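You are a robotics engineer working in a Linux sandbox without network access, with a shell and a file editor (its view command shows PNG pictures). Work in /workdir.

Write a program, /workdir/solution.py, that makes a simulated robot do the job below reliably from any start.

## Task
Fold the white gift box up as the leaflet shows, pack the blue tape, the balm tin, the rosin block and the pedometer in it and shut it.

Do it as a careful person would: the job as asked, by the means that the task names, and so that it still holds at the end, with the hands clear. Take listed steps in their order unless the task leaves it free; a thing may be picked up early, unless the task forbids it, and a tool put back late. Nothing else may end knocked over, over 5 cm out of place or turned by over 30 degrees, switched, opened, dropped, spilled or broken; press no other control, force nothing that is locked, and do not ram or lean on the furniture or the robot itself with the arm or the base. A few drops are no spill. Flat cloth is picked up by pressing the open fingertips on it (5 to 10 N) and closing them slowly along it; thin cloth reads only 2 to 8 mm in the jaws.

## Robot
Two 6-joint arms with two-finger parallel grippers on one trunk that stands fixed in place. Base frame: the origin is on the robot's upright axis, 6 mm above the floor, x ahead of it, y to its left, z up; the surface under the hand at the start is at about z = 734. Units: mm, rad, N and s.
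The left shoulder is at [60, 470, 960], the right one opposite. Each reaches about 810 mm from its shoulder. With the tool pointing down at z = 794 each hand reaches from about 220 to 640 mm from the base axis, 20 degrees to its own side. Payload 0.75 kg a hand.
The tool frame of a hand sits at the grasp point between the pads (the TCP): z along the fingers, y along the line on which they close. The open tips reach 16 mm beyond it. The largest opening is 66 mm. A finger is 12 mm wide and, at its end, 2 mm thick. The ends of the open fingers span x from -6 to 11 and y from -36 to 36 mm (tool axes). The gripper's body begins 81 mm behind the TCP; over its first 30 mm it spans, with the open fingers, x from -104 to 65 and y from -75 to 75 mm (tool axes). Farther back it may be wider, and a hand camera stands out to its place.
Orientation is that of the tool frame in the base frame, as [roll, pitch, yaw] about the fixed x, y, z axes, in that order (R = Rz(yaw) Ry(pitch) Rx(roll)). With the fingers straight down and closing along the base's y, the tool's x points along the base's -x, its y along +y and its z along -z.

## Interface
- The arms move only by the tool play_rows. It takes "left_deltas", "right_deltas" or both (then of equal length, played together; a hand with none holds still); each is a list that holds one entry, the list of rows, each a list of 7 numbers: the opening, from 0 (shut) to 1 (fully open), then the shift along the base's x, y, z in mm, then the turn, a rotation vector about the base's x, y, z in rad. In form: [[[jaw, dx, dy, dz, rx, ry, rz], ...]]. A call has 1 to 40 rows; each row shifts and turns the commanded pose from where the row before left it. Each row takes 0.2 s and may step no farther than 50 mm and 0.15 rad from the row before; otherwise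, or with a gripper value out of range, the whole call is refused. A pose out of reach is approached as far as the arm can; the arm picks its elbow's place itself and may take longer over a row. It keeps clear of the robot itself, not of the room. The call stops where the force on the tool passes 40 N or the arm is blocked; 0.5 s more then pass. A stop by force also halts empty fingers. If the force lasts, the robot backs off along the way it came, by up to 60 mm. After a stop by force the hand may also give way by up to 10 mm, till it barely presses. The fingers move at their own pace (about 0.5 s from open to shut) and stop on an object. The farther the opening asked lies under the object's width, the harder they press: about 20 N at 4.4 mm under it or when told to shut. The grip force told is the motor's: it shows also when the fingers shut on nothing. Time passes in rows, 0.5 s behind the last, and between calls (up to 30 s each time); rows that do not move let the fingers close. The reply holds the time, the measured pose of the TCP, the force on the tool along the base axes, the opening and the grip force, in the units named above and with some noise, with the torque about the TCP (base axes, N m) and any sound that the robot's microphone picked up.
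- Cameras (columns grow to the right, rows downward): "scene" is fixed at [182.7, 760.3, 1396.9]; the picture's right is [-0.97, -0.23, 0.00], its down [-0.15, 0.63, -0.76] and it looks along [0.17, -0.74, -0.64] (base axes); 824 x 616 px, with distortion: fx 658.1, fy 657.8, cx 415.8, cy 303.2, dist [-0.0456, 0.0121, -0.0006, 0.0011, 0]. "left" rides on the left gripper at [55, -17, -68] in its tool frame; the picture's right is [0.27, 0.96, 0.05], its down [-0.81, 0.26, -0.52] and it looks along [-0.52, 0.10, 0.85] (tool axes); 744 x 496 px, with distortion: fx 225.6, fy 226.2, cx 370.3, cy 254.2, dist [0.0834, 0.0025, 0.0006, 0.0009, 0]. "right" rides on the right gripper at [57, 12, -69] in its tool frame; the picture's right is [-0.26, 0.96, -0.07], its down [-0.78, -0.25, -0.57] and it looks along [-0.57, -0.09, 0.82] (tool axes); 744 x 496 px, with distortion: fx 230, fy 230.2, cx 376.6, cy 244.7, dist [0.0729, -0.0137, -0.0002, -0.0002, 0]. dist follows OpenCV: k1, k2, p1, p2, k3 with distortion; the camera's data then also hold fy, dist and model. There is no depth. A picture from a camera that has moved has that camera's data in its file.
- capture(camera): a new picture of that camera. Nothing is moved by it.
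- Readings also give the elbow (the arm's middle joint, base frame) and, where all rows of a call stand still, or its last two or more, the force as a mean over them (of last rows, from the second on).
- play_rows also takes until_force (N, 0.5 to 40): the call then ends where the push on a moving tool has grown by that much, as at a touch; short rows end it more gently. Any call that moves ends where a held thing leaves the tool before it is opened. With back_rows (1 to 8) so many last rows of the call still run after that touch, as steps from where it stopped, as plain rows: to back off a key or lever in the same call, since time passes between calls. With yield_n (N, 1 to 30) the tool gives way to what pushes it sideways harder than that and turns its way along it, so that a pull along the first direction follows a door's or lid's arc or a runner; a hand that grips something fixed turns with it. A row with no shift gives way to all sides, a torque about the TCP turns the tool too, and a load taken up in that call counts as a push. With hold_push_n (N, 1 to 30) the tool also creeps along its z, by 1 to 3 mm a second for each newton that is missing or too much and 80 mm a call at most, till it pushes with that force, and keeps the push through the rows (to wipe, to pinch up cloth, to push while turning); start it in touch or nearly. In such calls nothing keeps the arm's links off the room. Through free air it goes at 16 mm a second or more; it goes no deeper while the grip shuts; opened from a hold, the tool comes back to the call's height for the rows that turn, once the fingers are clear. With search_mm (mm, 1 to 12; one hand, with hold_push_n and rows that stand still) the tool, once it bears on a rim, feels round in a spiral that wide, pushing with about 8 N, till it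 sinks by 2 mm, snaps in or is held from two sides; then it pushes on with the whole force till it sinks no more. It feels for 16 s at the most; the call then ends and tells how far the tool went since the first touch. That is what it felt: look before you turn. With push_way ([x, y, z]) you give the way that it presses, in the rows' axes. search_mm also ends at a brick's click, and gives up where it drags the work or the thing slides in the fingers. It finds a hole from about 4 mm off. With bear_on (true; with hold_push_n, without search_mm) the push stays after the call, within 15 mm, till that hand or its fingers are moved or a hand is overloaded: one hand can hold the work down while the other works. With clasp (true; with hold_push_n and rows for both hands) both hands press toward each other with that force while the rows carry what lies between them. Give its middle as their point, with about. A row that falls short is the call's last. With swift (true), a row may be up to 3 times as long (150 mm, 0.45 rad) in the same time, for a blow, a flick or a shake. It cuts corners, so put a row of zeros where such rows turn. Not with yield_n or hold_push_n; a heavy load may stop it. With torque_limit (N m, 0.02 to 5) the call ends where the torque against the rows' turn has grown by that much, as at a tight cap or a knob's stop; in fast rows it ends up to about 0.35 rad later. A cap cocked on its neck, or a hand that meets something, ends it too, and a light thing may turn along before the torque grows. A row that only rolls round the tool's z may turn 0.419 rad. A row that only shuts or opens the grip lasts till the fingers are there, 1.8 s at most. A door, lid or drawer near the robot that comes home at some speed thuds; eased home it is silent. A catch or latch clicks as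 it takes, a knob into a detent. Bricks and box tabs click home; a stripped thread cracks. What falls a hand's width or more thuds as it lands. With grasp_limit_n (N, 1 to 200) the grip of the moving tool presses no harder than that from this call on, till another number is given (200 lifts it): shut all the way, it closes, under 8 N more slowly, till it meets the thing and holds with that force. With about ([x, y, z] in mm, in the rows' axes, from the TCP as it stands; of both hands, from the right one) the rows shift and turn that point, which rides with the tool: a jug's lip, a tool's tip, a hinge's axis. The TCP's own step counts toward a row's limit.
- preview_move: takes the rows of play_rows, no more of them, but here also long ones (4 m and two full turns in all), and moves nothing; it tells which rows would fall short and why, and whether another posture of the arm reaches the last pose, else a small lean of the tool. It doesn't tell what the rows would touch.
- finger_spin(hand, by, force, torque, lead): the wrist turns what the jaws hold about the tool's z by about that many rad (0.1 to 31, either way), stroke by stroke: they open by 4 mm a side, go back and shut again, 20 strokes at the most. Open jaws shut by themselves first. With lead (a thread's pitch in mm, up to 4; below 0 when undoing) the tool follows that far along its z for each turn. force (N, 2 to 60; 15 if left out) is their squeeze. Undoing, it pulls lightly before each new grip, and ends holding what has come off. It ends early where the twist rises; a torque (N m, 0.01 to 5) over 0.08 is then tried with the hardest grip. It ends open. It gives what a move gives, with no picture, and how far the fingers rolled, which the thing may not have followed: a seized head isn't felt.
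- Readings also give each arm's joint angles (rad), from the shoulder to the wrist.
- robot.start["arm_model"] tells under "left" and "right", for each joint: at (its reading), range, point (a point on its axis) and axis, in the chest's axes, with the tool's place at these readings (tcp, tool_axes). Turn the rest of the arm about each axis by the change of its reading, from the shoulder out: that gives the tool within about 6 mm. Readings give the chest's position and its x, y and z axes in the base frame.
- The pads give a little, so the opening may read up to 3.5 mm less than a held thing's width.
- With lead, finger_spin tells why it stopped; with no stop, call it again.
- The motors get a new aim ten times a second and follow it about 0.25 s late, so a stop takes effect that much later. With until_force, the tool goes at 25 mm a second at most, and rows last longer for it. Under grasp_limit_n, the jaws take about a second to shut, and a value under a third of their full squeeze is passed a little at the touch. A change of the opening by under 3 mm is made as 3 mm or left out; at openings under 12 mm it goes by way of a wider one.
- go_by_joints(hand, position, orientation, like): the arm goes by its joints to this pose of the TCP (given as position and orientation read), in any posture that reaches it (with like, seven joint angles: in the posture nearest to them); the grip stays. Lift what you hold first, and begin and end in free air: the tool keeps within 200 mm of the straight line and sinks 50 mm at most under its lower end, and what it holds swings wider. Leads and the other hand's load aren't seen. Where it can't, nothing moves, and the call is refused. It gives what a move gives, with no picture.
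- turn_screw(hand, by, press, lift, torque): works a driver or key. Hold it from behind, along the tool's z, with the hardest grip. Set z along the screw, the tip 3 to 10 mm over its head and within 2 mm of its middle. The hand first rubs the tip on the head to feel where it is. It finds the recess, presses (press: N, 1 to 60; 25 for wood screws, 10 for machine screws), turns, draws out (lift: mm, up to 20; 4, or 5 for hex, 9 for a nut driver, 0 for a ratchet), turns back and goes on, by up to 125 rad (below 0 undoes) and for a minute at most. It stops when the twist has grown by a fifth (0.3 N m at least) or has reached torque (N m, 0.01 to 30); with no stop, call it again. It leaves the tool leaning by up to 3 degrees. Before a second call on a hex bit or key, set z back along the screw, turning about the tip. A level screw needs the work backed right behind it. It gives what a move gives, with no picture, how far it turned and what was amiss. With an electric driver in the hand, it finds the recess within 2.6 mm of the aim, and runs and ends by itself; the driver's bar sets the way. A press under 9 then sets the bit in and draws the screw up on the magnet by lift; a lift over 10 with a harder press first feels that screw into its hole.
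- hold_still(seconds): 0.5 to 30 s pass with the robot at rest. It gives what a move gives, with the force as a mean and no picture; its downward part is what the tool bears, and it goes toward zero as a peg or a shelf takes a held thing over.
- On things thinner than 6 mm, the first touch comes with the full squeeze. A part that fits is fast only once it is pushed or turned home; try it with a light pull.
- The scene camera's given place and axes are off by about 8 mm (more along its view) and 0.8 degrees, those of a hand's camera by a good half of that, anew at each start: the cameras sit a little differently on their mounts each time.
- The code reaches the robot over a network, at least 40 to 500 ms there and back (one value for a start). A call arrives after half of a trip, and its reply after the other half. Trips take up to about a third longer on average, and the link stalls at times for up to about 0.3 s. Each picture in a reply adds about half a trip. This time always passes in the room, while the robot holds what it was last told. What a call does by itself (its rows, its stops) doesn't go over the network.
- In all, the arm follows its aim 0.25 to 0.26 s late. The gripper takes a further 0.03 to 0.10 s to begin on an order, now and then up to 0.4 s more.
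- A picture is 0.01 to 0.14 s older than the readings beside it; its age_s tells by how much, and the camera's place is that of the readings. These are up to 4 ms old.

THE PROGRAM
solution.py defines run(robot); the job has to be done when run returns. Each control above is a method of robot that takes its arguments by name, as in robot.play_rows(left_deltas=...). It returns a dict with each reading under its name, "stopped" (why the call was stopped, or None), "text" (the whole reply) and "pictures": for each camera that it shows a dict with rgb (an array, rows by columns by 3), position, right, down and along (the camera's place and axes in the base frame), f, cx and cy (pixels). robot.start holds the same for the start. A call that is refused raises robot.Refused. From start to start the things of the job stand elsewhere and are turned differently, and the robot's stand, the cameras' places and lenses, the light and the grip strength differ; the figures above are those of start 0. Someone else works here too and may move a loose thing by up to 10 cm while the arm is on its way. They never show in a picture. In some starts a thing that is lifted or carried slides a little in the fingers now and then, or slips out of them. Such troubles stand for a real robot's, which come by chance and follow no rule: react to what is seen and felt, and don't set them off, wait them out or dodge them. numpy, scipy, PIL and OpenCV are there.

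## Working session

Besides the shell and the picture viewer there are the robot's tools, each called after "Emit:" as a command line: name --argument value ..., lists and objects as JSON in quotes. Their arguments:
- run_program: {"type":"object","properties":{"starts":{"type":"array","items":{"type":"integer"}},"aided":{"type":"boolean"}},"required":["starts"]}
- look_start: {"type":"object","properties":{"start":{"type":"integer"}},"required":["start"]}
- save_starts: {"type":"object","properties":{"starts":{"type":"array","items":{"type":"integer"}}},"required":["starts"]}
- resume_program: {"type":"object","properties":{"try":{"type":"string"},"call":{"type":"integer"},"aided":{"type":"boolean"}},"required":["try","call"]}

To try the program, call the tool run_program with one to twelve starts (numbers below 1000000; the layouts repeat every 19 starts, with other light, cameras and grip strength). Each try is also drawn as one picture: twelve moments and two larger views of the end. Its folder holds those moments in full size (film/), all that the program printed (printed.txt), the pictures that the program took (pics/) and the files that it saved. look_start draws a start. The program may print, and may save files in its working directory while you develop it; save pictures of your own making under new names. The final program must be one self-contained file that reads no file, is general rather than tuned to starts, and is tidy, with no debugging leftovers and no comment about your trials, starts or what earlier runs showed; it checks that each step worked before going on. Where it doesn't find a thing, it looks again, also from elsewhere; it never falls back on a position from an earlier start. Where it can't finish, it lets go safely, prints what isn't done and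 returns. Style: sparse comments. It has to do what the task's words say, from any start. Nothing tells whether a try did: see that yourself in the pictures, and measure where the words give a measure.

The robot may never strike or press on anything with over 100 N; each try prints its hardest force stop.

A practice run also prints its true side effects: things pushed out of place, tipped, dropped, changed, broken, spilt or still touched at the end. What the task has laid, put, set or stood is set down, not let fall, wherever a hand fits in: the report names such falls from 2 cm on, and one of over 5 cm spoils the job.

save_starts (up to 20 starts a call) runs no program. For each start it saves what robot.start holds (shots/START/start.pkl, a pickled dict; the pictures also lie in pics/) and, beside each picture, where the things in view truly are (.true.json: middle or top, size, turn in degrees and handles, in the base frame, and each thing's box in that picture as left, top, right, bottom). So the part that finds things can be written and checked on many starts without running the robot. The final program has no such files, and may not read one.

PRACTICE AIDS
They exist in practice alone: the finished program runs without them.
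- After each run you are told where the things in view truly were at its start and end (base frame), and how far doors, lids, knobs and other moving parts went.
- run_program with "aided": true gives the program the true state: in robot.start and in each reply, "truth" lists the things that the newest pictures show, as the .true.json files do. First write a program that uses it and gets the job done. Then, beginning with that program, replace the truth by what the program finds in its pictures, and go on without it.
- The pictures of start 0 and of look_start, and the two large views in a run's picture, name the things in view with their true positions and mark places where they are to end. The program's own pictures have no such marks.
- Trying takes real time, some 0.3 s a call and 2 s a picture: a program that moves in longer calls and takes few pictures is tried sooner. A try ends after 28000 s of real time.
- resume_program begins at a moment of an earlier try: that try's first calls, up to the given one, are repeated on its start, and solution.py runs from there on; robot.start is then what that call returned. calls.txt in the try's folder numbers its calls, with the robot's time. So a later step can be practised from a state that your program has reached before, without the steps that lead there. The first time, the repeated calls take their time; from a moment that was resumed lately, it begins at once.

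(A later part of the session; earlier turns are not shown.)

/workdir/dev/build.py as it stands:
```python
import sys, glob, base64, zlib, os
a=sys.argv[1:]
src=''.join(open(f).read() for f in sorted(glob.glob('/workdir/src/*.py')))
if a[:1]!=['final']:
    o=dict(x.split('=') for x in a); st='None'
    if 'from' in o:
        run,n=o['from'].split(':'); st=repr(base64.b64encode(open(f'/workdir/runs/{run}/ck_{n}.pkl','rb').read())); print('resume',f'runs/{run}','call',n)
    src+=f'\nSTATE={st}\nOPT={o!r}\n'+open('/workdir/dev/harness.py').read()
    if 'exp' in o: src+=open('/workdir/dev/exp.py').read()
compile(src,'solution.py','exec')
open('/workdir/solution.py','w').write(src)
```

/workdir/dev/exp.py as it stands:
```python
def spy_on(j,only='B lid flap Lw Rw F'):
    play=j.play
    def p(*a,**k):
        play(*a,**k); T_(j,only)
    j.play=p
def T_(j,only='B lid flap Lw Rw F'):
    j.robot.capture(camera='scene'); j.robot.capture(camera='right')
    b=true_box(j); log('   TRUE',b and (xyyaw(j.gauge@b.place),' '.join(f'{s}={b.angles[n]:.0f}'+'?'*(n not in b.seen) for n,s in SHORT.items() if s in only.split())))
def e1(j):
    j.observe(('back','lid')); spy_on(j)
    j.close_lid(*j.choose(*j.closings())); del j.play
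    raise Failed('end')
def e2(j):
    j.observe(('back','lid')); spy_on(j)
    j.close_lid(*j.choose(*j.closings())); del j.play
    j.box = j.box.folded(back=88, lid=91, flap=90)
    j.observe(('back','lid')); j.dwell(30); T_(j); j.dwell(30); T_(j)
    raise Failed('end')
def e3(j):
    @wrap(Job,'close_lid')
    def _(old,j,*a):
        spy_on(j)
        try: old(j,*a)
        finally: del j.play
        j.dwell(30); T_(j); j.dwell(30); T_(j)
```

```bash
cd /workdir && cat src/45_room.py src/50_eyes.py
```

```text
# ---------------------------------------------------------------- planning

# Balls (x, y, z, radius) that cover a hand and one finger, measured from the fingertips.
PALM = np.array([(x, y, -104, 17) for x in (-14, 14) for y in (-62, -31, 0, 31, 62)] + [
    (56, 0, -98, 20), (-86, 0, -133, 29), (-50, 0, -128, 24), (0, 0, -140, 36), (0, 0, -180, 34), (0, 0, -216, 40)], float)
FINGER = np.array([(0, 2, -7, 6), (0, 5, -19, 9), (-9, 7, -34, 9), (9, 7, -34, 9), (-15, 11, -52, 12),
                   (15, 11, -52, 12), (-19, 15, -74, 15), (19, 15, -74, 15)], float)


def balls(arm, q, jaw):
    T, _, points = arm.chain(q + arm.offset)
    finger = FINGER + (0, jaw / 2, 0, 0)
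    hand = np.vstack([finger, finger * (1, -1, 1, 1), PALM])
    forearm = [np.r_[points[3] + (points[2] - points[3]) * t, 36] for t in (0.2, 0.4, 0.6, 0.8)]
    return np.vstack([np.c_[apply(T, hand[:, :3]), hand[:, 3]], forearm])


def clearance(A, B):
    return (cdist(A[:, :3], B[:, :3]) - A[:, 3:] - B[:, 3]).min() if len(B) else 999.0


def tight(room, wanted):
    """A cost that is 0 with the wanted room, 1 with none, and steep beyond."""
    return max(0, 1 - room / wanted) ** 2


def sum_below(terms, limit):
    total = 0
    for term in terms:
        total += term
        if total >= limit:
            break
    return total


def above(stop, height):
    return shift(0, 0, height) @ stop[0], stop[1]


class Option:
    """One way for an arm to do a stroke. path() gives its (pose, jaw, force) stops, and actions between them."""

    def __init__(self, arm, path, cost, step=4, avoid=(), upright=1.0, smooth=True):
        self.arm, self.path, self.step, self.avoid = arm, path, step, avoid
        self.stops = [stop for stop in path() if not callable(stop)]
        self.q = np.array([arm.joints(stop[0]) for stop in self.stops])
        margin, turns = arm.margin(self.q), abs(np.diff(self.q, axis=0)).max(initial=0)
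        self.cost = cost + tight(margin, 0.16) + 200 * max(0, -margin) + 4 * smooth * max(0, turns - 0.7) ** 2
        self.cost += max(0, abs(self.q[:, 3]).max() - 1.3) + upright * np.mean([1 + s[0][2, 2] for s in self.stops])


def options(arm, path, *choices, cost=lambda *choice: 0, **traits):
    return [Option(arm, partial(path, *choice), cost(*choice), **traits) for choice in product(*choices)]


class Planner(Rig):
    """Chooses postures and free paths that keep clear of the robot, the room and the box."""

    def __init__(self, robot):
        super().__init__(robot)
        self.box, self.ground, self.things = None, 750.0, np.zeros((0, 4))

    def other(self, arm):
        return self.arms[arm is self.left]

    def body(self, arm):
        return balls(arm, arm.q, arm.width)

    def room(self, B):
        trunk = np.maximum(B[:, 0] - TRUNK_X, B[:, 2] - TRUNK_Z) - B[:, 3]
        table = (B[:, 2] - B[:, 3] - self.ground)[B[:, 3] > 15]
        bases = np.array([np.r_[arm.shoulder - Z * 90, 135] for arm in self.arms])
        return min(trunk.min(), table.min() + 8, clearance(B, self.things), clearance(B, bases))

    def rate(self, options, keep=30):
        """The best of the options, with the cost of nearness to the room added."""
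        best = sorted(options, key=lambda o: o.cost)[:2 * keep]
        for option in best:
            option.balls = np.vstack([balls(option.arm, q, stop[1]) for q, stop in zip(option.q, option.stops)])
            option.cost += 2 * tight(self.room(option.balls), 16)
            option.cost += tight(clearance(option.balls[option.balls[:, 3] > 8], option.avoid), 16)
        return sorted(best, key=lambda o: o.cost)[:keep]

    def choose(self, *lists, limit=4):
        choice, cost = self.weigh(*lists)
        if cost > limit:
            raise Failed("there is no room for the hands")
        return choice

    def route(self, arm, T, jaw):
        """Joint waypoints to T through free air, or None."""
        q, other = arm.joints(T), self.body(self.other(arm))
        card = self.box.balls() if self.box else np.zeros((0, 4))

        def room(q):
            B = balls(arm, q, max(jaw, arm.jaw))
            return min(self.room(B), clearance(B, other), clearance(B, card), B[0, 2] - self.ground, 20)

        def over(T, height, back):
            away = unit((arm.shoulder - T[:3, 3]) * (0.3, 1, 0)) * back
            q = arm.joints(shift(*away[:2], max(0, self.ground + height - T[2, 3])) @ T)
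            return np.clip(q, *arm.limits.T)

        if clearance(balls(arm, q, jaw), other) < 0:
            return None
        needed, best = min(room(arm.goal), room(q)) - 3, (-np.inf, None)
        for back, height in product((0, 50, 110, 170), (0, 70, 110, 160, 220, 290)):
            ways = [arm.goal, over(arm.target, height, back), over(T, height, back), q]
            free = min(room(a + (b - a) * t) for a, b in zip(ways, ways[1:])
                       for t in np.linspace(0, 1, int((abs(b - a) * (25, 25, 20, 8, 10, 5)).max()) + 2))
            best = max(best, (free, ways[1:]), key=lambda b: b[0])
            if free >= needed:
                break
        return best[1] if best[0] >= min(needed, 2) else None

    def goto(self, arm, T, jaw):
        other = self.other(arm)
        ways = self.route(arm, T, jaw)
        if not other.busy and (not ways or clearance(balls(arm, ways[-1], jaw), self.body(other)) < 25):
            self.swing(other, self.route(other, other.rest, other.jaw) or [other.goal], other.jaw)
            ways = self.route(arm, T, jaw)
        if not ways:
            raise Failed(f"the {arm.name} hand has no free way")
        self.swing(arm, ways, jaw)

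    def weigh(self, *lists):
        """The best option of one list, or the best pair from two lists for the two arms, and its cost."""
        cost, choice = np.inf, None
        for some in sorted(product(*map(self.rate, lists)), key=lambda some: sum(o.cost for o in some)):
            total = sum(o.cost for o in some)
            if total >= cost:
                break
            total += tight(clearance(some[0].balls, some[1].balls), 16) if len(some) > 1 else 0
            if total < cost:
                cost, choice = total, some
        return choice, cost

    def near(self, arm, T, short=0):
        """Go straight toward T in free air, and stop that short of it."""
        self.move(arm, blend(T, arm.target, short / max(gap(T, arm.target)[0], short, 1)))
        self.settle(arm)

    def leave(self, arm, height=60):
        self.work(arm, shift(0, 0, height) @ arm.target, step=12)
        self.release(arm)

    def release(self, arm):
        arm.busy = False
        self.sync(arm)

    def park(self, arm):
        self.goto(arm, arm.rest, OPEN)

    def let_go(self):
        """Set down what a hand carries, and lift both hands clear."""
        for arm in self.arms:
            if arm.busy:
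                if arm.jaw == 0 and arm.width > 15:
                    with suppress(Failed, self.robot.Refused):
                        self.work(arm, shift(0, 0, self.ground + 11 - arm.at[2, 3]) @ arm.at)
                with suppress(Failed, self.robot.Refused):
                    self.work(arm, (arm.at, arm.width + 12 * (arm.width > 1)), grasp_limit_n=200)
                    self.work(arm, shift(0, 0, max(5, self.ground + 75 - arm.at[2, 3])) @ arm.at, step=8)
                self.release(arm)

    @contextmanager
    def trial(self):
        try:
            yield
        except (Failed, self.robot.Refused):
            self.let_go()


# ---------------------------------------------------------------- looking

SPINS = (0, -45, 45, -90, 90, -135, 135)
LEANS = [(0, 0), *product((20, 35, 50), (0, -50, 50))]


def leaning(arm, p, spin, lean, swing):
    """Fingertips at p, with the hand leaning toward its shoulder, or by the swing to one side of it."""
    x, y, _ = arm.shoulder - p
    return level(*p, np.arctan2(y, x) + rad(swing)) @ tool((0, 0, 0), 180 + spin - swing, (lean, 0))


def standing(arm, p, spin, lean):
    T = leaning(arm, p, spin, *lean)
    return T @ shift(*-lowest_corner(T)), 0


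class Observer(Planner):
    """Calibrates the robot on the flat blank and keeps track of the box, the tray and the goods."""

    def __init__(self, robot):
        super().__init__(robot)
        self.survey, self.table, self.goods = Survey(self), None, all_goods()
        self.rng = np.random.default_rng(0)

    def picture(self, arm=None):
        name = arm.name if arm else "scene"
        return View(self.robot.capture(camera=name)["pictures"][name], arm)

    def look(self, arm):
        return self.survey.calibrated(self.picture(arm))

    def adopt_survey(self):
        self.box, self.ground = Box(self.survey.box), self.survey.z - CARD / 2

    def overviews(self, arm, x=340):
        for y, spin in ((120, 30), (300, -30)):
            self.goto(arm, tool((x, y * arm.side, 1020), spin * arm.side), OPEN)
            yield self.picture(arm)

    def find_blank(self):
        def views():
            yield self.picture()
            yield self.picture(self.left)
            for arm in self.arms:
                yield from self.overviews(arm)
                yield self.picture()

        self.survey.forget()
        for view in views():
            camera = self.survey.camera(view.arm)
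            guess = search_blank(view, camera, self.survey.z, rad(np.arange(-180, 180, 4)))
            if found := fit_blank(view, inv(camera) @ guess):
                self.survey.new_place(camera @ found[0])
                self.survey.add(view, *found)
                return self.adopt_survey()
        raise Failed("the flat box was not found")

    def sight_blank(self, view):
        camera, box = self.survey.camera(view.arm), self.survey.box
        found = fit_blank(view, inv(camera) @ box)
        if not found:
            guess = search_blank(view, camera, self.survey.z, heading(box) + rad(np.arange(-30, 31, 3)), box[:2, 3])
            found = fit_blank(view, inv(camera) @ guess)
        if found:
            self.survey.add(view, *found)
            self.adopt_survey()
        return bool(found)

    def viewpoints(self, arm, count):
        """Varied postures from which the hand's camera sees much of the blank."""
        rng, postures = self.rng, []
        for _ in range(3000):
            p = apply(self.survey.box, rng.uniform((-90, -260, 60), (50, 200, 170)))
            T = tool(p, rng.uniform(-180, 180), rng.uniform(-32, 32, 2))
            q, body = arm.joints(T), apply(T, (-20, 0, -110))
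            rays = unit(apply(inv(T @ arm.bracket) @ self.survey.box, BLANK[0][::8]))
            seen = (abs(rays[:, 0]) < 1.3 * rays[:, 2]) & (abs(rays[:, 1] / rays[:, 2] + 0.45) < 0.5)
            if (arm.margin(q) > 0.12 and abs(q[3]) < 1.3 and seen.mean() > 0.45
                    and apply(inv(self.survey.box), body)[0] < 90 and self.room(balls(arm, q, OPEN)) > 35):
                postures.append(q)
        if len(postures) < count:
            raise Failed(f"the flat box is out of the {arm.name} hand's sight")
        postures = np.array(postures)
        chosen = [postures[norm(postures - np.median(postures, 0)).argmin()]]
        while len(chosen) < count:
            chosen.append(postures[norm((postures[:, None] - chosen) * [3, 3, 2, 2, 1.5, 0.8]).min(1).argmax()])
        return [arm.fk(q + arm.offset) for q in chosen[:1] + sorted(chosen[1:], key=lambda q: q[5])]

    def touch(self, arm):
        """Lower the shut fingertips until they rest on the blank, which tells how long the fingers are."""
        def path(x, y, spin, lean):
            stop = standing(arm, apply(self.box.place, (x, y, CARD / 2)), spin, lean)
            return [above(stop, 70), stop]

        option, = self.choose(options(arm, path, (0, -40), (0, -50, 50, -110, 110, -160), (0,), LEANS))
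        hover, (T, _) = option.stops
        self.goto(arm, *hover)
        self.near(arm, T, 18)
        reached = [np.inf, arm.at[2, 3]]
        for height in np.arange(12, -29, -4):
            q = arm.q
            self.work(arm, shift(0, 0, height) @ T, step=2)
            reached.append(arm.at[2, 3])
            if reached[-3] - reached[-1] < 2.5:
                self.survey.touches[arm] = q
                self.survey.adjust()
                self.adopt_survey()
                return self.leave(arm, 90)
        raise Failed("the fingertips did not meet the card")

    def survey_from(self, arm, count):
        views = []
        self.park(self.other(arm))
        for _ in range(3):
            for T in self.viewpoints(arm, count):
                self.goto(arm, T, OPEN)
                if self.sight_blank(view := self.picture(arm)):
                    views.append(view)
                if len(views) == count:
                    return views
        raise Failed(f"the {arm.name} hand's camera does not find the flat box")

    def calibrate_arms(self):
        """Start afresh if the sightings disagree, as they do when the blank is moved meanwhile."""
        for _ in range(3):
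            with self.trial():
                views = self.survey_from(self.left, 5) + self.survey_from(self.right, 6) + self.survey_from(self.left, 2)
                for arm in self.arms:
                    self.touch(arm)
                if self.survey.sound:
                    return views
            self.find_blank()
        raise Failed("the cameras and joints could not be calibrated")

    def map_table(self):
        views = self.calibrate_arms()
        for x in (340, 410, 290):
            views += [view for arm in self.arms for view in self.overviews(arm, x)]
            self.table = Table(map(self.survey.calibrated, views), self.box.place)
            self.things, self.tray = self.table.leaflet, self.table.tray
            if self.tray is not None:
                return
        raise Failed("the tray was not found")

    def watch(self, arm, place, distance, leans, spin=0, again=0):
        """Point the hand's camera at a place from a distance, turned another way each time it looks again."""
        def path(spin, lean):
            T = pose(rot(rad([-lean[1], lean[0], 0])) @ place[:3, :3], place[:3, 3]) @ tool((0, 0, 0), spin)
            return [(T @ shift(0, 0, -distance - 20 * again) @ inv(arm.gaze), OPEN)]

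        spin += (0, 150, -60, -150)[again] * arm.side
        option, = self.choose(options(arm, path, spin + vec(0, -20, 20, -45, 45), leans, upright=0,
                                      cost=lambda turned, lean: ((turned - spin) / 70) ** 2 + norm(vec(*lean) - leans[0]) / 80))
        self.goto(arm, *option.stops[0])

    def observe(self, names=()):
        """See where the box is and how far the named creases are folded."""
        for again in range(3):
            place = self.box.place
            with suppress(Failed):
                self.watch(self.right, place @ shift(0, 20, 20), 340, [*product((-18, -5), (-35, -25, -45))], 0, again)
                self.watch(self.left, place @ shift(0, 70, 50), 320, [*product((15, 0), (22, 10, 34))], 180, again)
            if box := Tracker([self.look(arm) for arm in self.arms], self.table, self.box, names).search():
                hidden = {"left front ear": 90, "right front ear": 90} if box.angles["inner"] > 70 else {}
                self.box = box.folded(**hidden)
                return
        raise Failed("the box was lost from sight")

    def glance(self, arm):
        """Follow a small shift of the box."""
        if not (box := Tracker([self.look(arm)], self.table, self.box).follow()):
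            raise Failed("the box has moved")
        self.box = box

    def views_of(self, place):
        for again in range(4):
            with suppress(Failed):
                self.watch(self.right, place, 290, [*product((-10, 0, -25), (0, -15, -30))], 0, again)
                yield self.look(self.right)

    def find_tray(self):
        views = []
        for view in self.views_of(self.tray):
            views.append(view)
            if (tray := self.table.find_tray(views, self.tray)) is not None:
                self.tray = tray
                return
        raise Failed("the tray was not found")

    def find_goods(self, goods, *places):
        for place in places:
            for view in self.views_of(place):
                for good in goods:
                    good.place = good.find(view, self.ground + TRAY_FLOOR)
                goods = [good for good in goods if good.place is None]
                if not goods:
                    return
        raise Failed(f"the {goods[0].name} was not found")
```

```bash
cd /workdir && cat dev/harness.py && python3 dev/build.py && python3 -m py_compile solution.py && tail -5 solution.py
```

```text
import pickle, base64, zlib, io, traceback, time, sys
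np.set_printoptions(precision=1,suppress=True,linewidth=200)
SHORT={'left side':'Ls','right side':'Rs','left front ear':'Lf','right front ear':'Rf','left back ear':'Lb','right back ear':'Rb','front':'F','top':'T','inner':'I','back':'B','lid':'lid','left wing':'Lw','right wing':'Rw','flap':'flap'}
LONG={'front wall':'front','wall top':'top','inner wall':'inner','back wall':'back','left lid wing':'left wing','right lid wing':'right wing','lid flap':'flap','':'floor'}
MOCK='MOCK' in globals(); JOB=[]; DATA=[]; BRIEF=[]; LOGF=open('log.txt','w')
f0=lambda v:','.join(f'{x:.0f}' for x in v)
def log(*a): print(f'#{JOB[0].robot.n}' if JOB else '',*a,file=LOGF,flush=True)
def brief(s): BRIEF.append(s); log('>>',s)
def xyyaw(T): return f0([*T[:2,3],deg(heading(T))])
def show(b): return f'({xyyaw(b.place)}) '+' '.join(f'{s}={b.angles[n]:.0f}' for n,s in SHORT.items() if abs(b.angles[n])>1.5)
class Spy:
    def __init__(s,robot): s.r=robot; s.start=robot.start; s.Refused=robot.Refused; s.n=0; s.keys=set(robot.start)|{'taken'}; s.truth={}; s.raw=None
    def __getattr__(s,k):
        f=getattr(s.r,k)
        def g(**kw):
            s.n+=1
            try: r=f(**kw)
            except s.Refused as e: s.n-=1; log('   ',k,'refused',str(e)[:100]); raise
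            if k=='capture': s.truth.update({t['name']:t for t in r.get('truth',[])}); s.raw=r['pictures'][kw['camera']]
            else: s.truth={}
            if k=='play_rows':
                j=JOB[0]; o=''
                for a in j.arms:
                    a.read(r)
                    if a.busy and j.box:
                        R=j.box.place; p=apply(inv(R),a.at[:3,3])
                        o+=f" {a.name[0]}({f0(p[:2])},{p[2]:.1f})e({f0(p-apply(inv(R),a.target[:3,3]))})w{a.width:.0f}F({f0(a.push@R[:3,:3])}){norm(r[a.name+'_wrist_force']):.0f}"
                if o: log('      ',o)
            for l in r['text'].splitlines():
                if k!='capture' and l.split(':')[0] not in s.keys and 'allow a turn' not in l and 'stops so far' not in l and '_mean ' not in l: log('   [',l[:150],']')
            return r
        return g
class Pk(pickle.Pickler):
    def persistent_id(s,o):
        if isinstance(o,Spy): return 'spy'
        if isinstance(o,type) and o.__module__==Spy.__module__: return o.__name__
def true_box(job,names=()):
    """true box in the true frame"""
    spy=job.robot
    for more in (0,1):
        b=Box(np.eye(4),getattr(job,'tb',job.box).angles); got=[]; seen=set()
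        for t in spy.truth.values():
            n=LONG.get(t['name'][15:],t['name'][15:])
            if t['name'].startswith('white gift box') and n in PANELS: b.angles[n]=t.get('now',0); seen.add(n); got+=[(n,t['centre'])]*(n not in ('lid','flap','left wing','right wing'))
        if more or (len(got)>3 and set(names)<=seen): break
        spy.capture(camera='scene')
    if len(got)<3: return None
    def mid(n):
        o=np.array(PANELS[n][3]); return np.r_[(o.min(0)+o.max(0))/2,0]-Y*1.5*(n=='inner')
    P=np.array([apply(b.frame(n),mid(n)) for n,_ in got]); Q=np.array([c for _,c in got]); p,q=P-P.mean(0),Q-Q.mean(0)
    R=rot(Z*np.arctan2(np.cross(p,q)[:,2].sum(),(p*q)[:,:2].sum())); b.place=pose(R,Q.mean(0)-R@P.mean(0)); b.place[2,3]=job.box.place[2,3]
    b.seen=seen; job.tb=b; return b
def wrap(cls,name):
    def deco(f):
        old=getattr(cls,name); setattr(cls,name,lambda *a,**k:f(old,*a,**k))
    return deco
AIDED=lambda j:'truth' in j.robot.start or bool(j.robot.truth)
@wrap(Observer,'picture')
def _(old,j,arm=None):
    v=old(j,arm); v.raw={**j.robot.raw,'rgb':int(np.asarray(j.robot.raw['rgb']).sum())}; return v
@wrap(View,'calibrate')
def _(old,v,*a): v.cal=a; old(v,*a)
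def tracked(old,j,views,names,kind,tr):
    if MOCK: return j.box
    t0=time.process_time(); est=None if OPT.get('truth')=='only' else old(); t0=time.process_time()-t0
    tb=true_box(j,names) if AIDED(j) else None
    if tb:
        if getattr(j,'regauge',True): j.gauge=j.box.place@inv(tb.place); j.regauge=False; log('gauge',j.box.place[:2,3]-tb.place[:2,3],deg(heading(j.gauge)).round(1))
        tb=Box(j.gauge@tb.place,{n:tb.angles[n] if n in tb.seen else (est or j.box).angles[n] for n in PANELS})
    DATA.append(dict(n=j.robot.n,kind=kind,prior=Box(j.box.place,j.box.angles).__dict__,names=list(names),true=tb and tb.__dict__.copy(),est=est and est.__dict__.copy(),views=[(v.raw,v.cal) for v in views]))
    o=f'{kind} '+(show(tb or est) if tb or est else 'LOST')
    if tb and 'only'!=OPT.get('truth'):
        o+=' | LOST' if not est else f' | err {est.place[:2,3]-tb.place[:2,3]} {deg(heading(est.place)-heading(tb.place)):.1f} '+' '.join(f'{s}{est.angles[n]-tb.angles[n]:+.0f}' for n,s in SHORT.items() if abs(est.angles[n]-tb.angles[n])>2.5)
    log(o,'q',*getattr(tr,'q',''))
    return (tb or est or j.box) if OPT.get('truth') else est
@wrap(Tracker,'refine')
def _(old,t,*a):
    r=old(t,*a); t.q=r[1:]; return r
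@wrap(Tracker,'search')
def _(old,t): return tracked(lambda:old(t),JOB[0],t.views,t.names,'see',t)
@wrap(Tracker,'follow')
def _(old,t): return tracked(lambda:old(t),JOB[0],t.views,(),'  glance',t)
if MOCK: Tracker.__init__=lambda t,v,tab,prior,names=():t.__dict__.update(views=v,names=names)
@wrap(Observer,'touch')
def _(old,j,arm):
    v=old(j,arm); j.regauge=True; log('calibrated',arm.name,j.survey.sound,abs(j.survey.misses).max().round(1),len(j.survey.sightings),arm.offset*1000,arm.mount[3:],f'z {j.survey.z:.1f} rms {np.sqrt(np.mean(j.survey.misses**2)):.2f}',np.array(j.survey.places)); return v
def why(j,os,cost):
    s=f'cost {cost:.2f}'
    for o in os:
        m=np.minimum(o.q-o.arm.limits[:,0],o.arm.limits[:,1]-o.q).min(0)
        s+=f' | {o.arm.name[0]} j{m.argmin()} {m.min():.2f} room {j.room(o.balls):.0f} '+str([a for a in o.path.args if not isinstance(a,np.ndarray)]).replace(' ','')
    return s+(f' | apart {clearance(os[0].balls,os[1].balls):.0f}' if len(os)>1 else '')
@wrap(Planner,'choose')
def _(old,j,*lists,limit=4):
    os,cost=j.weigh(*lists); name=os[0].path.func.__qualname__.split('.')[1]
    if name!='watch' or cost>1.5: log('=====',name,why(j,os,cost))
    if name not in ('watch','touch'): BRIEF.append(name.split('_')[0][:5]+(f'({cost:.1f})' if cost>1.5 else ''))
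    if cost>limit: raise Failed('no room')
    return os
@wrap(Job,'station')
def _(old,j,*a):
    t0=time.process_time(); r=old(j,*a); brief(f'[{xyyaw(r[0])} c{r[1]:.1f}]'); log(f'{time.process_time()-t0:.0f}s'); return r
@wrap(Planner,'let_go')
def _(old,j):
    e=sys.exc_info()[1]; brief(f'!#{j.robot.n} {str(e)[:75]}!'); log(' > '.join(f'{t.name}' for t in traceback.extract_tb(e.__traceback__))); old(j)
@wrap(Job,'observe')
def _(old,j,*a):
    if sys._getframe(2).f_code.co_name in ('fold','pack','shut'): checkpoint(j)
    old(j,*a)
@wrap(Good,'find')
def _(old,g,view,z):
    T=old(g,view,z); t=JOB[0].robot.truth.get(g.name); log('   ',g.name,T is not None and xyyaw(T),t and f0([*t['centre'],t['yaw'],t['tilt']])); return T
@wrap(Observer,'find_tray')
def _(old,j):
    old(j); t=j.robot.truth.get('gift goods tray'); log('tray',xyyaw(j.tray),t and f0([*t['centre'],t['yaw']]))
def checkpoint(job):
    if MOCK: return
    with open(f'ck_{job.robot.n}.pkl','wb') as f:
        b=io.BytesIO(); Pk(b).dump((job,job.robot.n)); f.write(zlib.compress(b.getvalue()))
Table.__getstate__=lambda t:{**t.__dict__,'to_edge':t.to_edge.round().astype('f4'),'to_things':np.minimum(t.to_things,80).round().astype('f4')}
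def run(robot):
    spy=Spy(robot)
    if STATE:
        class Up(pickle.Unpickler):
            def persistent_load(s,k): return spy if k=='spy' else globals()[k]
        job,spy.n=Up(io.BytesIO(zlib.decompress(base64.b64decode(STATE)))).load()
    else: job=Job(spy); job.stage='find_blank'
    JOB.append(job); stages=list(Job.STAGES)
    try:
        if 'exp' in OPT: globals()[OPT['exp']](job)
        for job.stage in stages[stages.index(job.stage):stages.index(OPT.get('to',stages[-1]))+1]:
            log('########',job.stage); getattr(job,job.stage)()
        for a in job.arms: job.park(a)
        brief('DONE')
    except Exception as e:
        brief(f'FAIL #{spy.n} '+'>'.join(f'{t.name}:{t.lineno}' for t in traceback.extract_tb(e.__traceback__)[1:] if t.name not in ('_','<lambda>'))+' '+repr(e)[:100])
    print(' '.join(BRIEF)[-900:]); pickle.dump(DATA,open('data.pkl','wb'))
        for a in job.arms: job.park(a)
        brief('DONE')
    except Exception as e:
        brief(f'FAIL #{spy.n} '+'>'.join(f'{t.name}:{t.lineno}' for t in traceback.extract_tb(e.__traceback__)[1:] if t.name not in ('_','<lambda>'))+' '+repr(e)[:100])
    print(' '.join(BRIEF)[-900:]); pickle.dump(DATA,open('data.pkl','wb'))
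```

```bash
cd /workdir && grep -n "def e3" -A22 dev/exp.py; python3 dev/build.py exp=e3 && python3 -m py_compile solution.py && grep -n "^OPT\|^STATE" solution.py | cut -c1-100
```

```text
19:def e3(j):
20-    @wrap(Job,'close_lid')
21-    def _(old,j,*a):
22-        spy_on(j)
23-        try: old(j,*a)
24-        finally: del j.play
25-        j.dwell(30); T_(j); j.dwell(30); T_(j)
1953:STATE=None
1954:OPT={'exp': 'e3'}
```

Emit:
run_program --starts '[20,22,24,25,27,29,30,31,32,33,35,37]' --aided true

```text
start 20: the program ran to its end; ended at 2012 s after 781 calls; force stops 0; side effects: none; picture: runs/068_start20/film.png
truly, at the start (base frame, mm): white gift box middle [350.0, 127.0, 737.0], turned -18.0 degrees; blue tape middle [276.0, -252.0, 749.0], turned 101.0 degrees; white gift box inside top [350.0, 129.0, 738.0], turned -18.0 degrees; balm tin middle [327.0, -346.0, 749.0], turned 119.0 degrees; rosin block middle [229.0, -326.0, 749.0], turned 129.0 degrees; pedometer middle [250.0, -395.0, 748.0], turned 13.0 degrees; white gift box inner wall middle [299.0, -30.0, 737.0], turned to 0.0 degrees (shut 90.0, open 0.0); white gift box wall top middle [307.0, -4.0, 737.0], turned to -0.0 degrees (shut 90.0, open 0.0); white gift box front wall middle [316.0, 22.0, 737.0], turned to -0.0 degrees (shut 90.0, open 0.0); white gift box left front ear middle [215.0, 53.0, 737.0], turned to -0.0 degrees (shut 90.0, open 0.0); white gift box right front ear middle [415.0, -12.0, 737.0], turned to -0.0 degrees (shut 90.0, open 0.0); white gift box left side middle [249.0, 160.0, 737.0], turned to 0.0 degrees (shut 90.0, open 0.0); white gift box right side middle [450.0, 95.0, 737.0], turned to 0.0 degrees (shut 90.0, open 0.0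); gift goods tray middle [273.0, -331.0, 740.0], turned 131.0 degrees; white gift box back wall middle [384.0, 233.0, 737.0], turned to -0.0 degrees (shut 90.0, open 0.0); white gift box left back ear middle [283.0, 265.0, 737.0], turned to 0.0 degrees (shut 90.0, open 0.0)
truly, at the end (base frame, mm): white gift box inside top [384.0, 1.0, 738.0], turned 19.0 degrees; gift goods tray middle [273.0, -330.0, 740.0], turned 131.0 degrees; white gift box wall top middle [412.0, -79.0, 785.0], turned to 80.2 degrees (shut 90.0, open 0.0); white gift box right back ear middle [409.0, 96.0, 761.0], turned to 89.7 degrees (shut 90.0, open 0.0); white gift box back wall middle [356.0, 82.0, 761.0], turned to 87.5 degrees (shut 90.0, open 0.0); white gift box front wall middle [413.0, -82.0, 761.0], turned to 89.5 degrees (shut 90.0, open 0.0); white gift box inner wall middle [411.0, -76.0, 762.0], turned to 98.9 degrees (shut 90.0, open 0.0); white gift box right front ear middle [462.0, -62.0, 761.0], turned to 89.6 degrees (shut 90.0, open 0.0); white gift box left side middle [308.0, -27.0, 761.0], turned to 89.6 degrees (shut 90.0, open 0.0); white gift box left lid wing middle [311.0, -21.0, 763.0], turned to 89.7 degrees (shut 90.0, open 0.0); white gift box lid middle [383.0, 6.0, 781.0], turned to 94.8 degrees (shut 90.0, open 0.0); white gift box right lid wing middle [457.0, 30.0, 763.0], turned to 88.6 degrees (shut 90.0, open 0.0); white gift box right side middle [462.0, 26.0, 761.0], turned to 89.6 degrees (shut 90.0, open 0.0)
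truly, parts that move: white gift box inner wall turns from 90 (shut) to 0 (open) degrees: 0 at the start, 0 to 110.6 on the way, 98.9 at the end; white gift box wall top turns from 90 (shut) to 0 (open) degrees: -0 at the start, -0.1 to 97.9 on the way, 80.2 at the end; white gift box front wall turns from 90 (shut) to 0 (open) degrees: -0 at the start, -0 to 90.6 on the way, 89.5 at the end; white gift box left front ear turns from 90 (shut) to 0 (open) degrees: -0 at the start, -44.6 to 146.9 on the way, 89.6 at the end; white gift box right front ear turns from 90 (shut) to 0 (open) degrees: -0 at the start, -26.5 to 146.3 on the way, 89.6 at the end; white gift box left side turns from 90 (shut) to 0 (open) degrees: 0 at the start, 0 to 150.6 on the way, 89.6 at the end; white gift box right side turns from 90 (shut) to 0 (open) degrees: 0 at the start, 0 to 145.7 on the way, 89.6 at the end; white gift box back wall turns from 90 (shut) to 0 (open) degrees: -0 at the start, -2 to 90.5 on the way, 87.5 at the end
[382,80,11 c2.4] [382,80,11 c2.4] holds holds start start start fold fold fold fold strai start roll [430,35,6 c3.0] pinch fold fold [433,23,9 c2.1] raise(2.2) [390,15,20 c0.4] pinch bend bend bend trans trans trans trans closi DONE

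start 22: the program ran to its end; ended at 687 s after 265 calls; force stops 0; side effects: none; picture: runs/068_start22/film.png
truly, at the start (base frame, mm): white gift box middle [457.0, 99.0, 739.0], turned 6.0 degrees; blue tape middle [340.0, -245.0, 752.0], turned -157.0 degrees; white gift box inside top [456.0, 101.0, 741.0], turned 6.0 degrees; balm tin middle [411.0, -301.0, 752.0], turned 75.0 degrees; rosin block middle [397.0, -165.0, 752.0], turned -104.0 degrees; pedometer middle [458.0, -224.0, 751.0], turned 87.0 degrees; white gift box left side middle [351.0, 89.0, 739.0], turned to 0.0 degrees (shut 90.0, open 0.0); gift goods tray middle [405.0, -239.0, 743.0], turned -23.0 degrees; white gift box left front ear middle [363.0, -23.0, 739.0], turned to -0.0 degrees (shut 90.0, open 0.0); white gift box front wall middle [468.0, -11.0, 739.0], turned to -0.0 degrees (shut 90.0, open 0.0); white gift box left back ear middle [340.0, 198.0, 739.0], turned to 0.0 degrees (shut 90.0, open 0.0); white gift box wall top middle [471.0, -38.0, 739.0], turned to -0.0 degrees (shut 90.0, open 0.0); white gift box inner wall middle [473.0, -65.0, 739.0], turned to 0.0 degrees (shut 90.0, open 0.0); white gift box back wall middle [445.0, 210.0, 739.0], turned to -0.0 degrees (shut 90.0, open 0.0); white gift box right side middle [562.0, 110.0, 739.0], turned to 0.0 degrees (shut 90.0, open 0.0); white gift box right front ear middle [573.0, -2.0, 739.0], turned to -0.0 degrees (shut 90.0, open 0.0)
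truly, at the end (base frame, mm): white gift box middle [453.0, 153.0, 740.0], turned 8.0 degrees; blue tape middle [340.0, -245.0, 752.0], turned -157.0 degrees; white gift box inside top [453.0, 155.0, 741.0], turned 8.0 degrees; balm tin middle [411.0, -301.0, 752.0], turned 75.0 degrees; rosin block middle [397.0, -165.0, 752.0], turned -104.0 degrees; pedometer middle [458.0, -224.0, 751.0], turned 87.0 degrees; white gift box left front ear middle [365.0, 27.0, 745.0], turned to 0.0 degrees (shut 90.0, open 0.0); white gift box front wall middle [469.0, 44.0, 740.0], turned to 0.0 degrees (shut 90.0, open 0.0); white gift box wall top middle [472.0, 16.0, 740.0], turned to -0.0 degrees (shut 90.0, open 0.0); white gift box inner wall middle [476.0, -10.0, 739.0], turned to 0.0 degrees (shut 90.0, open 0.0); white gift box left side middle [349.0, 139.0, 745.0], turned to 13.5 degrees (shut 90.0, open 0.0); white gift box back wall middle [437.0, 263.0, 739.0], turned to -0.0 degrees (shut 90.0, open 0.0); white gift box lid middle [423.0, 367.0, 739.0], turned to 0.0 degrees (shut 90.0, open 0.0); white gift box right lid wing middle [517.0, 384.0, 740.0], turned to 0.1 degrees (shut 90.0, open 0.0); white gift box right back ear middle [542.0, 277.0, 740.0], turned to -0.0 degrees (shut 90.0, open 0.0); white gift box right front ear middle [573.0, 57.0, 740.0], turned to -0.0 degrees (shut 90.0, open 0.0)
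truly, parts that move: white gift box left side turns from 90 (shut) to 0 (open) degrees: 0 at the start, 0 to 27.7 on the way, 13.5 at the end; white gift box left front ear turns from 90 (shut) to 0 (open) degrees: -0 at the start, -0 to -0 on the way, 0 at the end; white gift box front wall turns from 90 (shut) to 0 (open) degrees: -0 at the start, -0 to 4.2 on the way, 0 at the end; white gift box left back ear turns from 90 (shut) to 0 (open) degrees: 0 at the start, 0 to 0.7 on the way, 0.7 at the end; white gift box wall top turns from 90 (shut) to 0 (open) degrees: -0 at the start, -0.1 to 0.1 on the way, -0 at the end; white gift box inner wall turns from 90 (shut) to 0 (open) degrees: 0 at the start, 0 to 0.1 on the way, 0 at the end; white gift box back wall turns from 90 (shut) to 0 (open) degrees: -0 at the start, -0 to 8 on the way, -0 at the end; white gift box right side turns from 90 (shut) to 0 (open) degrees: 0 at the start, 0 to 5.2 on the way, 1 at the end
[402,90,8 c16.6] [402,90,8 c15.7] holds [425,145,-2 c4.7] holds [428,145,2 c3.7] holds [438,155,6 c2.1] holds start [453,150,7 c50.0] holds [457,152,8 c49.9] start(49.9) !#245 no room! [457,152,8 c49.9] start(49.9) !#250 no room! [457,152,8 c49.9] start(49.9) !#255 no room! [457,152,8 c49.9] start(49.9) !#260 no room! FAIL #265 fold_front:1829>fold:1821 Failed('the right side would not fold')

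start 24: the program ran to its end; ended at 2325 s after 966 calls; force stops 1, the hardest at 40 N; side effects: none; picture: runs/068_start24/film.png
truly, at the start (base frame, mm): white gift box middle [344.0, 336.0, 743.0], turned -4.0 degrees; blue tape middle [385.0, -99.0, 756.0], turned 88.0 degrees; white gift box inside top [345.0, 337.0, 745.0], turned -4.0 degrees; balm tin middle [461.0, -76.0, 756.0], turned -35.0 degrees; rosin block middle [415.0, 11.0, 756.0], turned -3.0 degrees; pedometer middle [341.0, -38.0, 755.0], turned -78.0 degrees; white gift box right side middle [450.0, 329.0, 743.0], turned to 0.0 degrees (shut 90.0, open 0.0); white gift box right back ear middle [457.0, 439.0, 743.0], turned to 0.0 degrees (shut 90.0, open 0.0); gift goods tray middle [405.0, -39.0, 747.0], turned 40.0 degrees; white gift box back wall middle [351.0, 446.0, 743.0], turned to -0.0 degrees (shut 90.0, open 0.0); white gift box right front ear middle [443.0, 217.0, 743.0], turned to -0.0 degrees (shut 90.0, open 0.0); white gift box front wall middle [338.0, 225.0, 743.0], turned to -0.0 degrees (shut 90.0, open 0.0); gift box leaflet middle [706.0, 345.0, 875.0], turned -102.0 degrees; white gift box wall top middle [336.0, 198.0, 743.0], turned to -0.0 degrees (shut 90.0, open 0.0); white gift box right lid wing middle [454.0, 549.0, 743.0], turned to 0.0 degrees (shut 90.0, open 0.0); white gift box left side middle [239.0, 342.0, 743.0], turned to 0.0 degrees (shut 90.0, open 0.0)
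truly, at the end (base frame, mm): white gift box middle [408.0, 201.0, 743.0], turned 15.0 degrees; blue tape middle [459.0, 175.0, 755.0], turned 105.0 degrees; white gift box inside top [408.0, 203.0, 745.0], turned 15.0 degrees; balm tin middle [363.0, 227.0, 755.0], turned -16.0 degrees; rosin block middle [448.0, 227.0, 755.0], turned -79.0 degrees; pedometer middle [385.0, 158.0, 754.0], turned -74.0 degrees; white gift box lid flap middle [396.0, 245.0, 951.0], turned to -0.3 degrees (shut 90.0, open 0.0); white gift box lid middle [386.0, 282.0, 858.0], turned to 58.7 degrees (shut 90.0, open 0.0); white gift box right lid wing middle [466.0, 285.0, 854.0], turned to 87.7 degrees (shut 90.0, open 0.0); white gift box wall top middle [430.0, 121.0, 792.0], turned to 80.7 degrees (shut 90.0, open 0.0); white gift box left lid wing middle [316.0, 244.0, 854.0], turned to 87.8 degrees (shut 90.0, open 0.0); white gift box left front ear middle [380.0, 107.0, 768.0], turned to 89.6 degrees (shut 90.0, open 0.0); white gift box inner wall middle [429.0, 124.0, 769.0], turned to 98.3 degrees (shut 90.0, open 0.0); white gift box front wall middle [431.0, 118.0, 768.0], turned to 89.5 degrees (shut 90.0, open 0.0); white gift box left side middle [329.0, 180.0, 768.0], turned to 89.7 degrees (shut 90.0, open 0.0); white gift box right back ear middle [439.0, 297.0, 768.0], turned to 87.8 degrees (shut 90.0, open 0.0)
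truly, parts that move: white gift box right side turns from 90 (shut) to 0 (open) degrees: 0 at the start, 0 to 144.3 on the way, 89.3 at the end; white gift box right back ear turns from 90 (shut) to 0 (open) degrees: 0 at the start, -22.8 to 151.9 on the way, 87.8 at the end; white gift box back wall turns from 90 (shut) to 0 (open) degrees: -0 at the start, -2 to 90.7 on the way, 53.7 at the end; white gift box right front ear turns from 90 (shut) to 0 (open) degrees: -0 at the start, -22.8 to 148.6 on the way, 89.6 at the end; white gift box front wall turns from 90 (shut) to 0 (open) degrees: -0 at the start, -0 to 90.5 on the way, 89.5 at the end; white gift box wall top turns from 90 (shut) to 0 (open) degrees: -0 at the start, -0 to 97.7 on the way, 80.7 at the end; white gift box right lid wing turns from 90 (shut) to 0 (open) degrees: 0 at the start, 0 to 148.5 on the way, 87.7 at the end; white gift box left side turns from 90 (shut) to 0 (open) degrees: 0 at the start, 0 to 149.9 on the way, 89.7 at the end
[392,90,11 c58.7] [382,80,11 c2.0] pinch holds(35.2) holds holds start start fold fold fold fold strai [381,72,12 c0.5] holds start roll [430,35,9 c3.0] pinch fold fold [428,30,11 c2.1] raise(2.1) [390,15,20 c0.4] pinch bend bend bend trans trans trans trans [389,209,20 c0.4] pinch pinch closi closi !#810 a move was cut short (stopped in row 26 (left hand): the force on the tool ! [398,212,15 c0.5] pinch closi closi FAIL #966 shut:1919 Failed('the lid would not stay shut')

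start 25: the program ran to its end; ended at 1997 s after 812 calls; force stops 0; side effects: none; picture: runs/068_start25/film.png
truly, at the start (base frame, mm): white gift box middle [305.0, 100.0, 736.0], turned -35.0 degrees; blue tape middle [375.0, -230.0, 749.0], turned -106.0 degrees; white gift box inside top [306.0, 101.0, 738.0], turned -35.0 degrees; balm tin middle [310.0, -219.0, 749.0], turned 64.0 degrees; rosin block middle [281.0, -302.0, 749.0], turned -12.0 degrees; pedometer middle [359.0, -314.0, 748.0], turned 123.0 degrees; white gift box right side middle [391.0, 39.0, 736.0], turned to 0.0 degrees (shut 90.0, open 0.0); white gift box right front ear middle [327.0, -53.0, 736.0], turned to -0.0 degrees (shut 90.0, open 0.0); white gift box front wall middle [241.0, 9.0, 736.0], turned to -0.0 degrees (shut 90.0, open 0.0); white gift box wall top middle [226.0, -13.0, 736.0], turned to -0.0 degrees (shut 90.0, open 0.0); white gift box inner wall middle [210.0, -35.0, 736.0], turned to 0.0 degrees (shut 90.0, open 0.0); white gift box right back ear middle [455.0, 130.0, 736.0], turned to 0.0 degrees (shut 90.0, open 0.0); white gift box back wall middle [369.0, 191.0, 736.0], turned to -0.0 degrees (shut 90.0, open 0.0); white gift box left side middle [219.0, 161.0, 736.0], turned to 0.0 degrees (shut 90.0, open 0.0); gift box leaflet middle [641.0, 0.0, 867.0], turned -73.0 degrees; gift goods tray middle [335.0, -274.0, 740.0], turned 165.0 degrees
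truly, at the end (base frame, mm): white gift box inside top [375.0, 26.0, 738.0], turned 20.0 degrees; gift goods tray middle [335.0, -274.0, 740.0], turned 165.0 degrees; white gift box right back ear middle [399.0, 121.0, 761.0], turned to 89.6 degrees (shut 90.0, open 0.0); white gift box back wall middle [346.0, 105.0, 760.0], turned to 89.9 degrees (shut 90.0, open 0.0); white gift box left front ear middle [306.0, -102.0, 760.0], turned to -67.6 degrees (shut 90.0, open 0.0); white gift box wall top middle [404.0, -55.0, 785.0], turned to 81.7 degrees (shut 90.0, open 0.0); white gift box lid middle [374.0, 29.0, 781.0], turned to 92.4 degrees (shut 90.0, open 0.0); white gift box front wall middle [405.0, -58.0, 760.0], turned to 89.4 degrees (shut 90.0, open 0.0); white gift box inner wall middle [403.0, -51.0, 762.0], turned to 97.3 degrees (shut 90.0, open 0.0); white gift box right lid wing middle [448.0, 53.0, 762.0], turned to 87.8 degrees (shut 90.0, open 0.0); white gift box right side middle [453.0, 52.0, 760.0], turned to 89.4 degrees (shut 90.0, open 0.0); white gift box right front ear middle [454.0, -36.0, 761.0], turned to 89.6 degrees (shut 90.0, open 0.0); white gift box left lid wing middle [302.0, 0.0, 762.0], turned to 88.7 degrees (shut 90.0, open 0.0); white gift box left side middle [299.0, -4.0, 760.0], turned to 89.4 degrees (shut 90.0, open 0.0)
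truly, parts that move: white gift box right side turns from 90 (shut) to 0 (open) degrees: 0 at the start, 0 to 144.9 on the way, 89.4 at the end; white gift box right front ear turns from 90 (shut) to 0 (open) degrees: -0 at the start, -24.2 to 146.9 on the way, 89.6 at the end; white gift box front wall turns from 90 (shut) to 0 (open) degrees: -0 at the start, -0 to 90 on the way, 89.4 at the end; white gift box wall top turns from 90 (shut) to 0 (open) degrees: -0 at the start, -0.1 to 97.8 on the way, 81.7 at the end; white gift box inner wall turns from 90 (shut) to 0 (open) degrees: 0 at the start, 0 to 109.6 on the way, 97.3 at the end; white gift box right back ear turns from 90 (shut) to 0 (open) degrees: 0 at the start, -24.2 to 150.4 on the way, 89.6 at the end; white gift box back wall turns from 90 (shut) to 0 (open) degrees: -0 at the start, -2.1 to 90.5 on the way, 89.9 at the end; white gift box left side turns from 90 (shut) to 0 (open) degrees: 0 at the start, 0 to 154.2 on the way, 89.4 at the end
[372,110,8 c12.2] [372,110,8 c12.2] holds holds [361,74,5 c1.0] holds start [368,54,9 c1.5] holds start [375,64,12 c1.7] holds [376,56,10 c1.7] fold [376,107,10 c5.3] holds [378,107,11 c5.1] fold [372,69,3 c0.4] holds fold strai start roll [400,45,3 c3.7] pinch fold fold [402,45,9 c2.3] raise(2.4) [390,45,20 c0.6] pinch bend bend bend trans trans trans trans closi DONE

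start 27: the program ran to its end; ended at 1960 s after 751 calls; force stops 0; side effects: none; picture: runs/068_start27/film.png
truly, at the start (base frame, mm): white gift box middle [320.0, 102.0, 744.0], turned -9.0 degrees; blue tape middle [461.0, -290.0, 757.0], turned -8.0 degrees; white gift box inside top [320.0, 104.0, 746.0], turned -9.0 degrees; balm tin middle [380.0, -179.0, 757.0], turned 179.0 degrees; rosin block middle [389.0, -257.0, 757.0], turned 99.0 degrees; pedometer middle [445.0, -153.0, 756.0], turned -63.0 degrees; white gift box front wall middle [303.0, -7.0, 744.0], turned to -0.0 degrees (shut 90.0, open 0.0); white gift box right front ear middle [407.0, -25.0, 744.0], turned to -0.0 degrees (shut 90.0, open 0.0); white gift box wall top middle [299.0, -35.0, 744.0], turned to -0.0 degrees (shut 90.0, open 0.0); white gift box right side middle [425.0, 86.0, 744.0], turned to 0.0 degrees (shut 90.0, open 0.0); white gift box inner wall middle [295.0, -61.0, 744.0], turned to 0.0 degrees (shut 90.0, open 0.0); white gift box left front ear middle [199.0, 7.0, 744.0], turned to -0.0 degrees (shut 90.0, open 0.0); white gift box left side middle [216.0, 118.0, 744.0], turned to 0.0 degrees (shut 90.0, open 0.0); white gift box back wall middle [337.0, 211.0, 744.0], turned to -0.0 degrees (shut 90.0, open 0.0); white gift box right back ear middle [441.0, 195.0, 744.0], turned to 0.0 degrees (shut 90.0, open 0.0); gift goods tray middle [423.0, -227.0, 748.0], turned 10.0 degrees
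truly, at the end (base frame, mm): white gift box inside top [392.0, 5.0, 746.0], turned 18.0 degrees; gift goods tray middle [423.0, -226.0, 748.0], turned 10.0 degrees; white gift box wall top middle [417.0, -76.0, 793.0], turned to 79.7 degrees (shut 90.0, open 0.0); white gift box back wall middle [366.0, 87.0, 768.0], turned to 87.5 degrees (shut 90.0, open 0.0); white gift box right back ear middle [419.0, 100.0, 768.0], turned to 89.4 degrees (shut 90.0, open 0.0); white gift box front wall middle [418.0, -79.0, 768.0], turned to 89.5 degrees (shut 90.0, open 0.0); white gift box inner wall middle [416.0, -72.0, 770.0], turned to 99.3 degrees (shut 90.0, open 0.0); gift box leaflet middle [626.0, 203.0, 875.0], turned -82.0 degrees; white gift box lid flap middle [415.0, -68.0, 766.0], turned to 84.9 degrees (shut 90.0, open 0.0); white gift box lid middle [390.0, 10.0, 789.0], turned to 94.8 degrees (shut 90.0, open 0.0); white gift box right front ear middle [467.0, -60.0, 768.0], turned to 89.6 degrees (shut 90.0, open 0.0); white gift box left side middle [314.0, -21.0, 768.0], turned to 89.6 degrees (shut 90.0, open 0.0); white gift box left lid wing middle [317.0, -15.0, 770.0], turned to 88.8 degrees (shut 90.0, open 0.0); white gift box right lid wing middle [465.0, 32.0, 770.0], turned to 88.3 degrees (shut 90.0, open 0.0); white gift box right side middle [470.0, 28.0, 768.0], turned to 89.9 degrees (shut 90.0, open 0.0)
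truly, parts that move: white gift box front wall turns from 90 (shut) to 0 (open) degrees: -0 at the start, -0 to 90.6 on the way, 89.5 at the end; white gift box right front ear turns from 90 (shut) to 0 (open) degrees: -0 at the start, -24 to 145.2 on the way, 89.6 at the end; white gift box wall top turns from 90 (shut) to 0 (open) degrees: -0 at the start, -0.1 to 97.9 on the way, 79.7 at the end; white gift box right side turns from 90 (shut) to 0 (open) degrees: 0 at the start, 0 to 144.7 on the way, 89.9 at the end; white gift box inner wall turns from 90 (shut) to 0 (open) degrees: 0 at the start, 0 to 110.4 on the way, 99.3 at the end; white gift box left front ear turns from 90 (shut) to 0 (open) degrees: -0 at the start, -27.9 to 147.6 on the way, 89.6 at the end; white gift box left side turns from 90 (shut) to 0 (open) degrees: 0 at the start, 0 to 146.4 on the way, 89.6 at the end; white gift box back wall turns from 90 (shut) to 0 (open) degrees: -0 at the start, -2 to 90.5 on the way, 87.5 at the end
[372,80,11 c3.2] [372,80,11 c3.1] holds start [389,108,9 c0.6] holds start fold [385,86,14 c1.4] holds fold fold [374,109,5 c0.6] holds fold strai strai start roll [390,55,6 c3.3] pinch fold fold [394,43,9 c2.3] raise(2.3) [390,15,20 c0.4] pinch bend bend bend trans trans trans trans closi DONE

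start 29: the program ran to its end; ended at 2331 s after 968 calls; force stops 0; side effects: none; picture: runs/068_start29/film.png
truly, at the start (base frame, mm): white gift box middle [488.0, 232.0, 750.0], turned -11.0 degrees; blue tape middle [443.0, -94.0, 763.0], turned -26.0 degrees; white gift box inside top [488.0, 234.0, 752.0], turned -11.0 degrees; balm tin middle [368.0, -137.0, 763.0], turned 178.0 degrees; rosin block middle [503.0, -152.0, 763.0], turned -70.0 degrees; pedometer middle [442.0, -214.0, 762.0], turned -52.0 degrees; gift goods tray middle [443.0, -142.0, 754.0], turned -139.0 degrees; white gift box left front ear middle [363.0, 141.0, 750.0], turned to -0.0 degrees (shut 90.0, open 0.0); white gift box left side middle [384.0, 252.0, 750.0], turned to 0.0 degrees (shut 90.0, open 0.0); white gift box inner wall middle [456.0, 70.0, 750.0], turned to 0.0 degrees (shut 90.0, open 0.0); white gift box front wall middle [467.0, 123.0, 750.0], turned to -0.0 degrees (shut 90.0, open 0.0); white gift box wall top middle [461.0, 96.0, 750.0], turned to -0.0 degrees (shut 90.0, open 0.0); white gift box left back ear middle [405.0, 360.0, 750.0], turned to 0.0 degrees (shut 90.0, open 0.0); white gift box right front ear middle [570.0, 102.0, 750.0], turned to -0.0 degrees (shut 90.0, open 0.0); white gift box back wall middle [509.0, 341.0, 750.0], turned to -0.0 degrees (shut 90.0, open 0.0); white gift box right side middle [591.0, 212.0, 750.0], turned to 0.0 degrees (shut 90.0, open 0.0)
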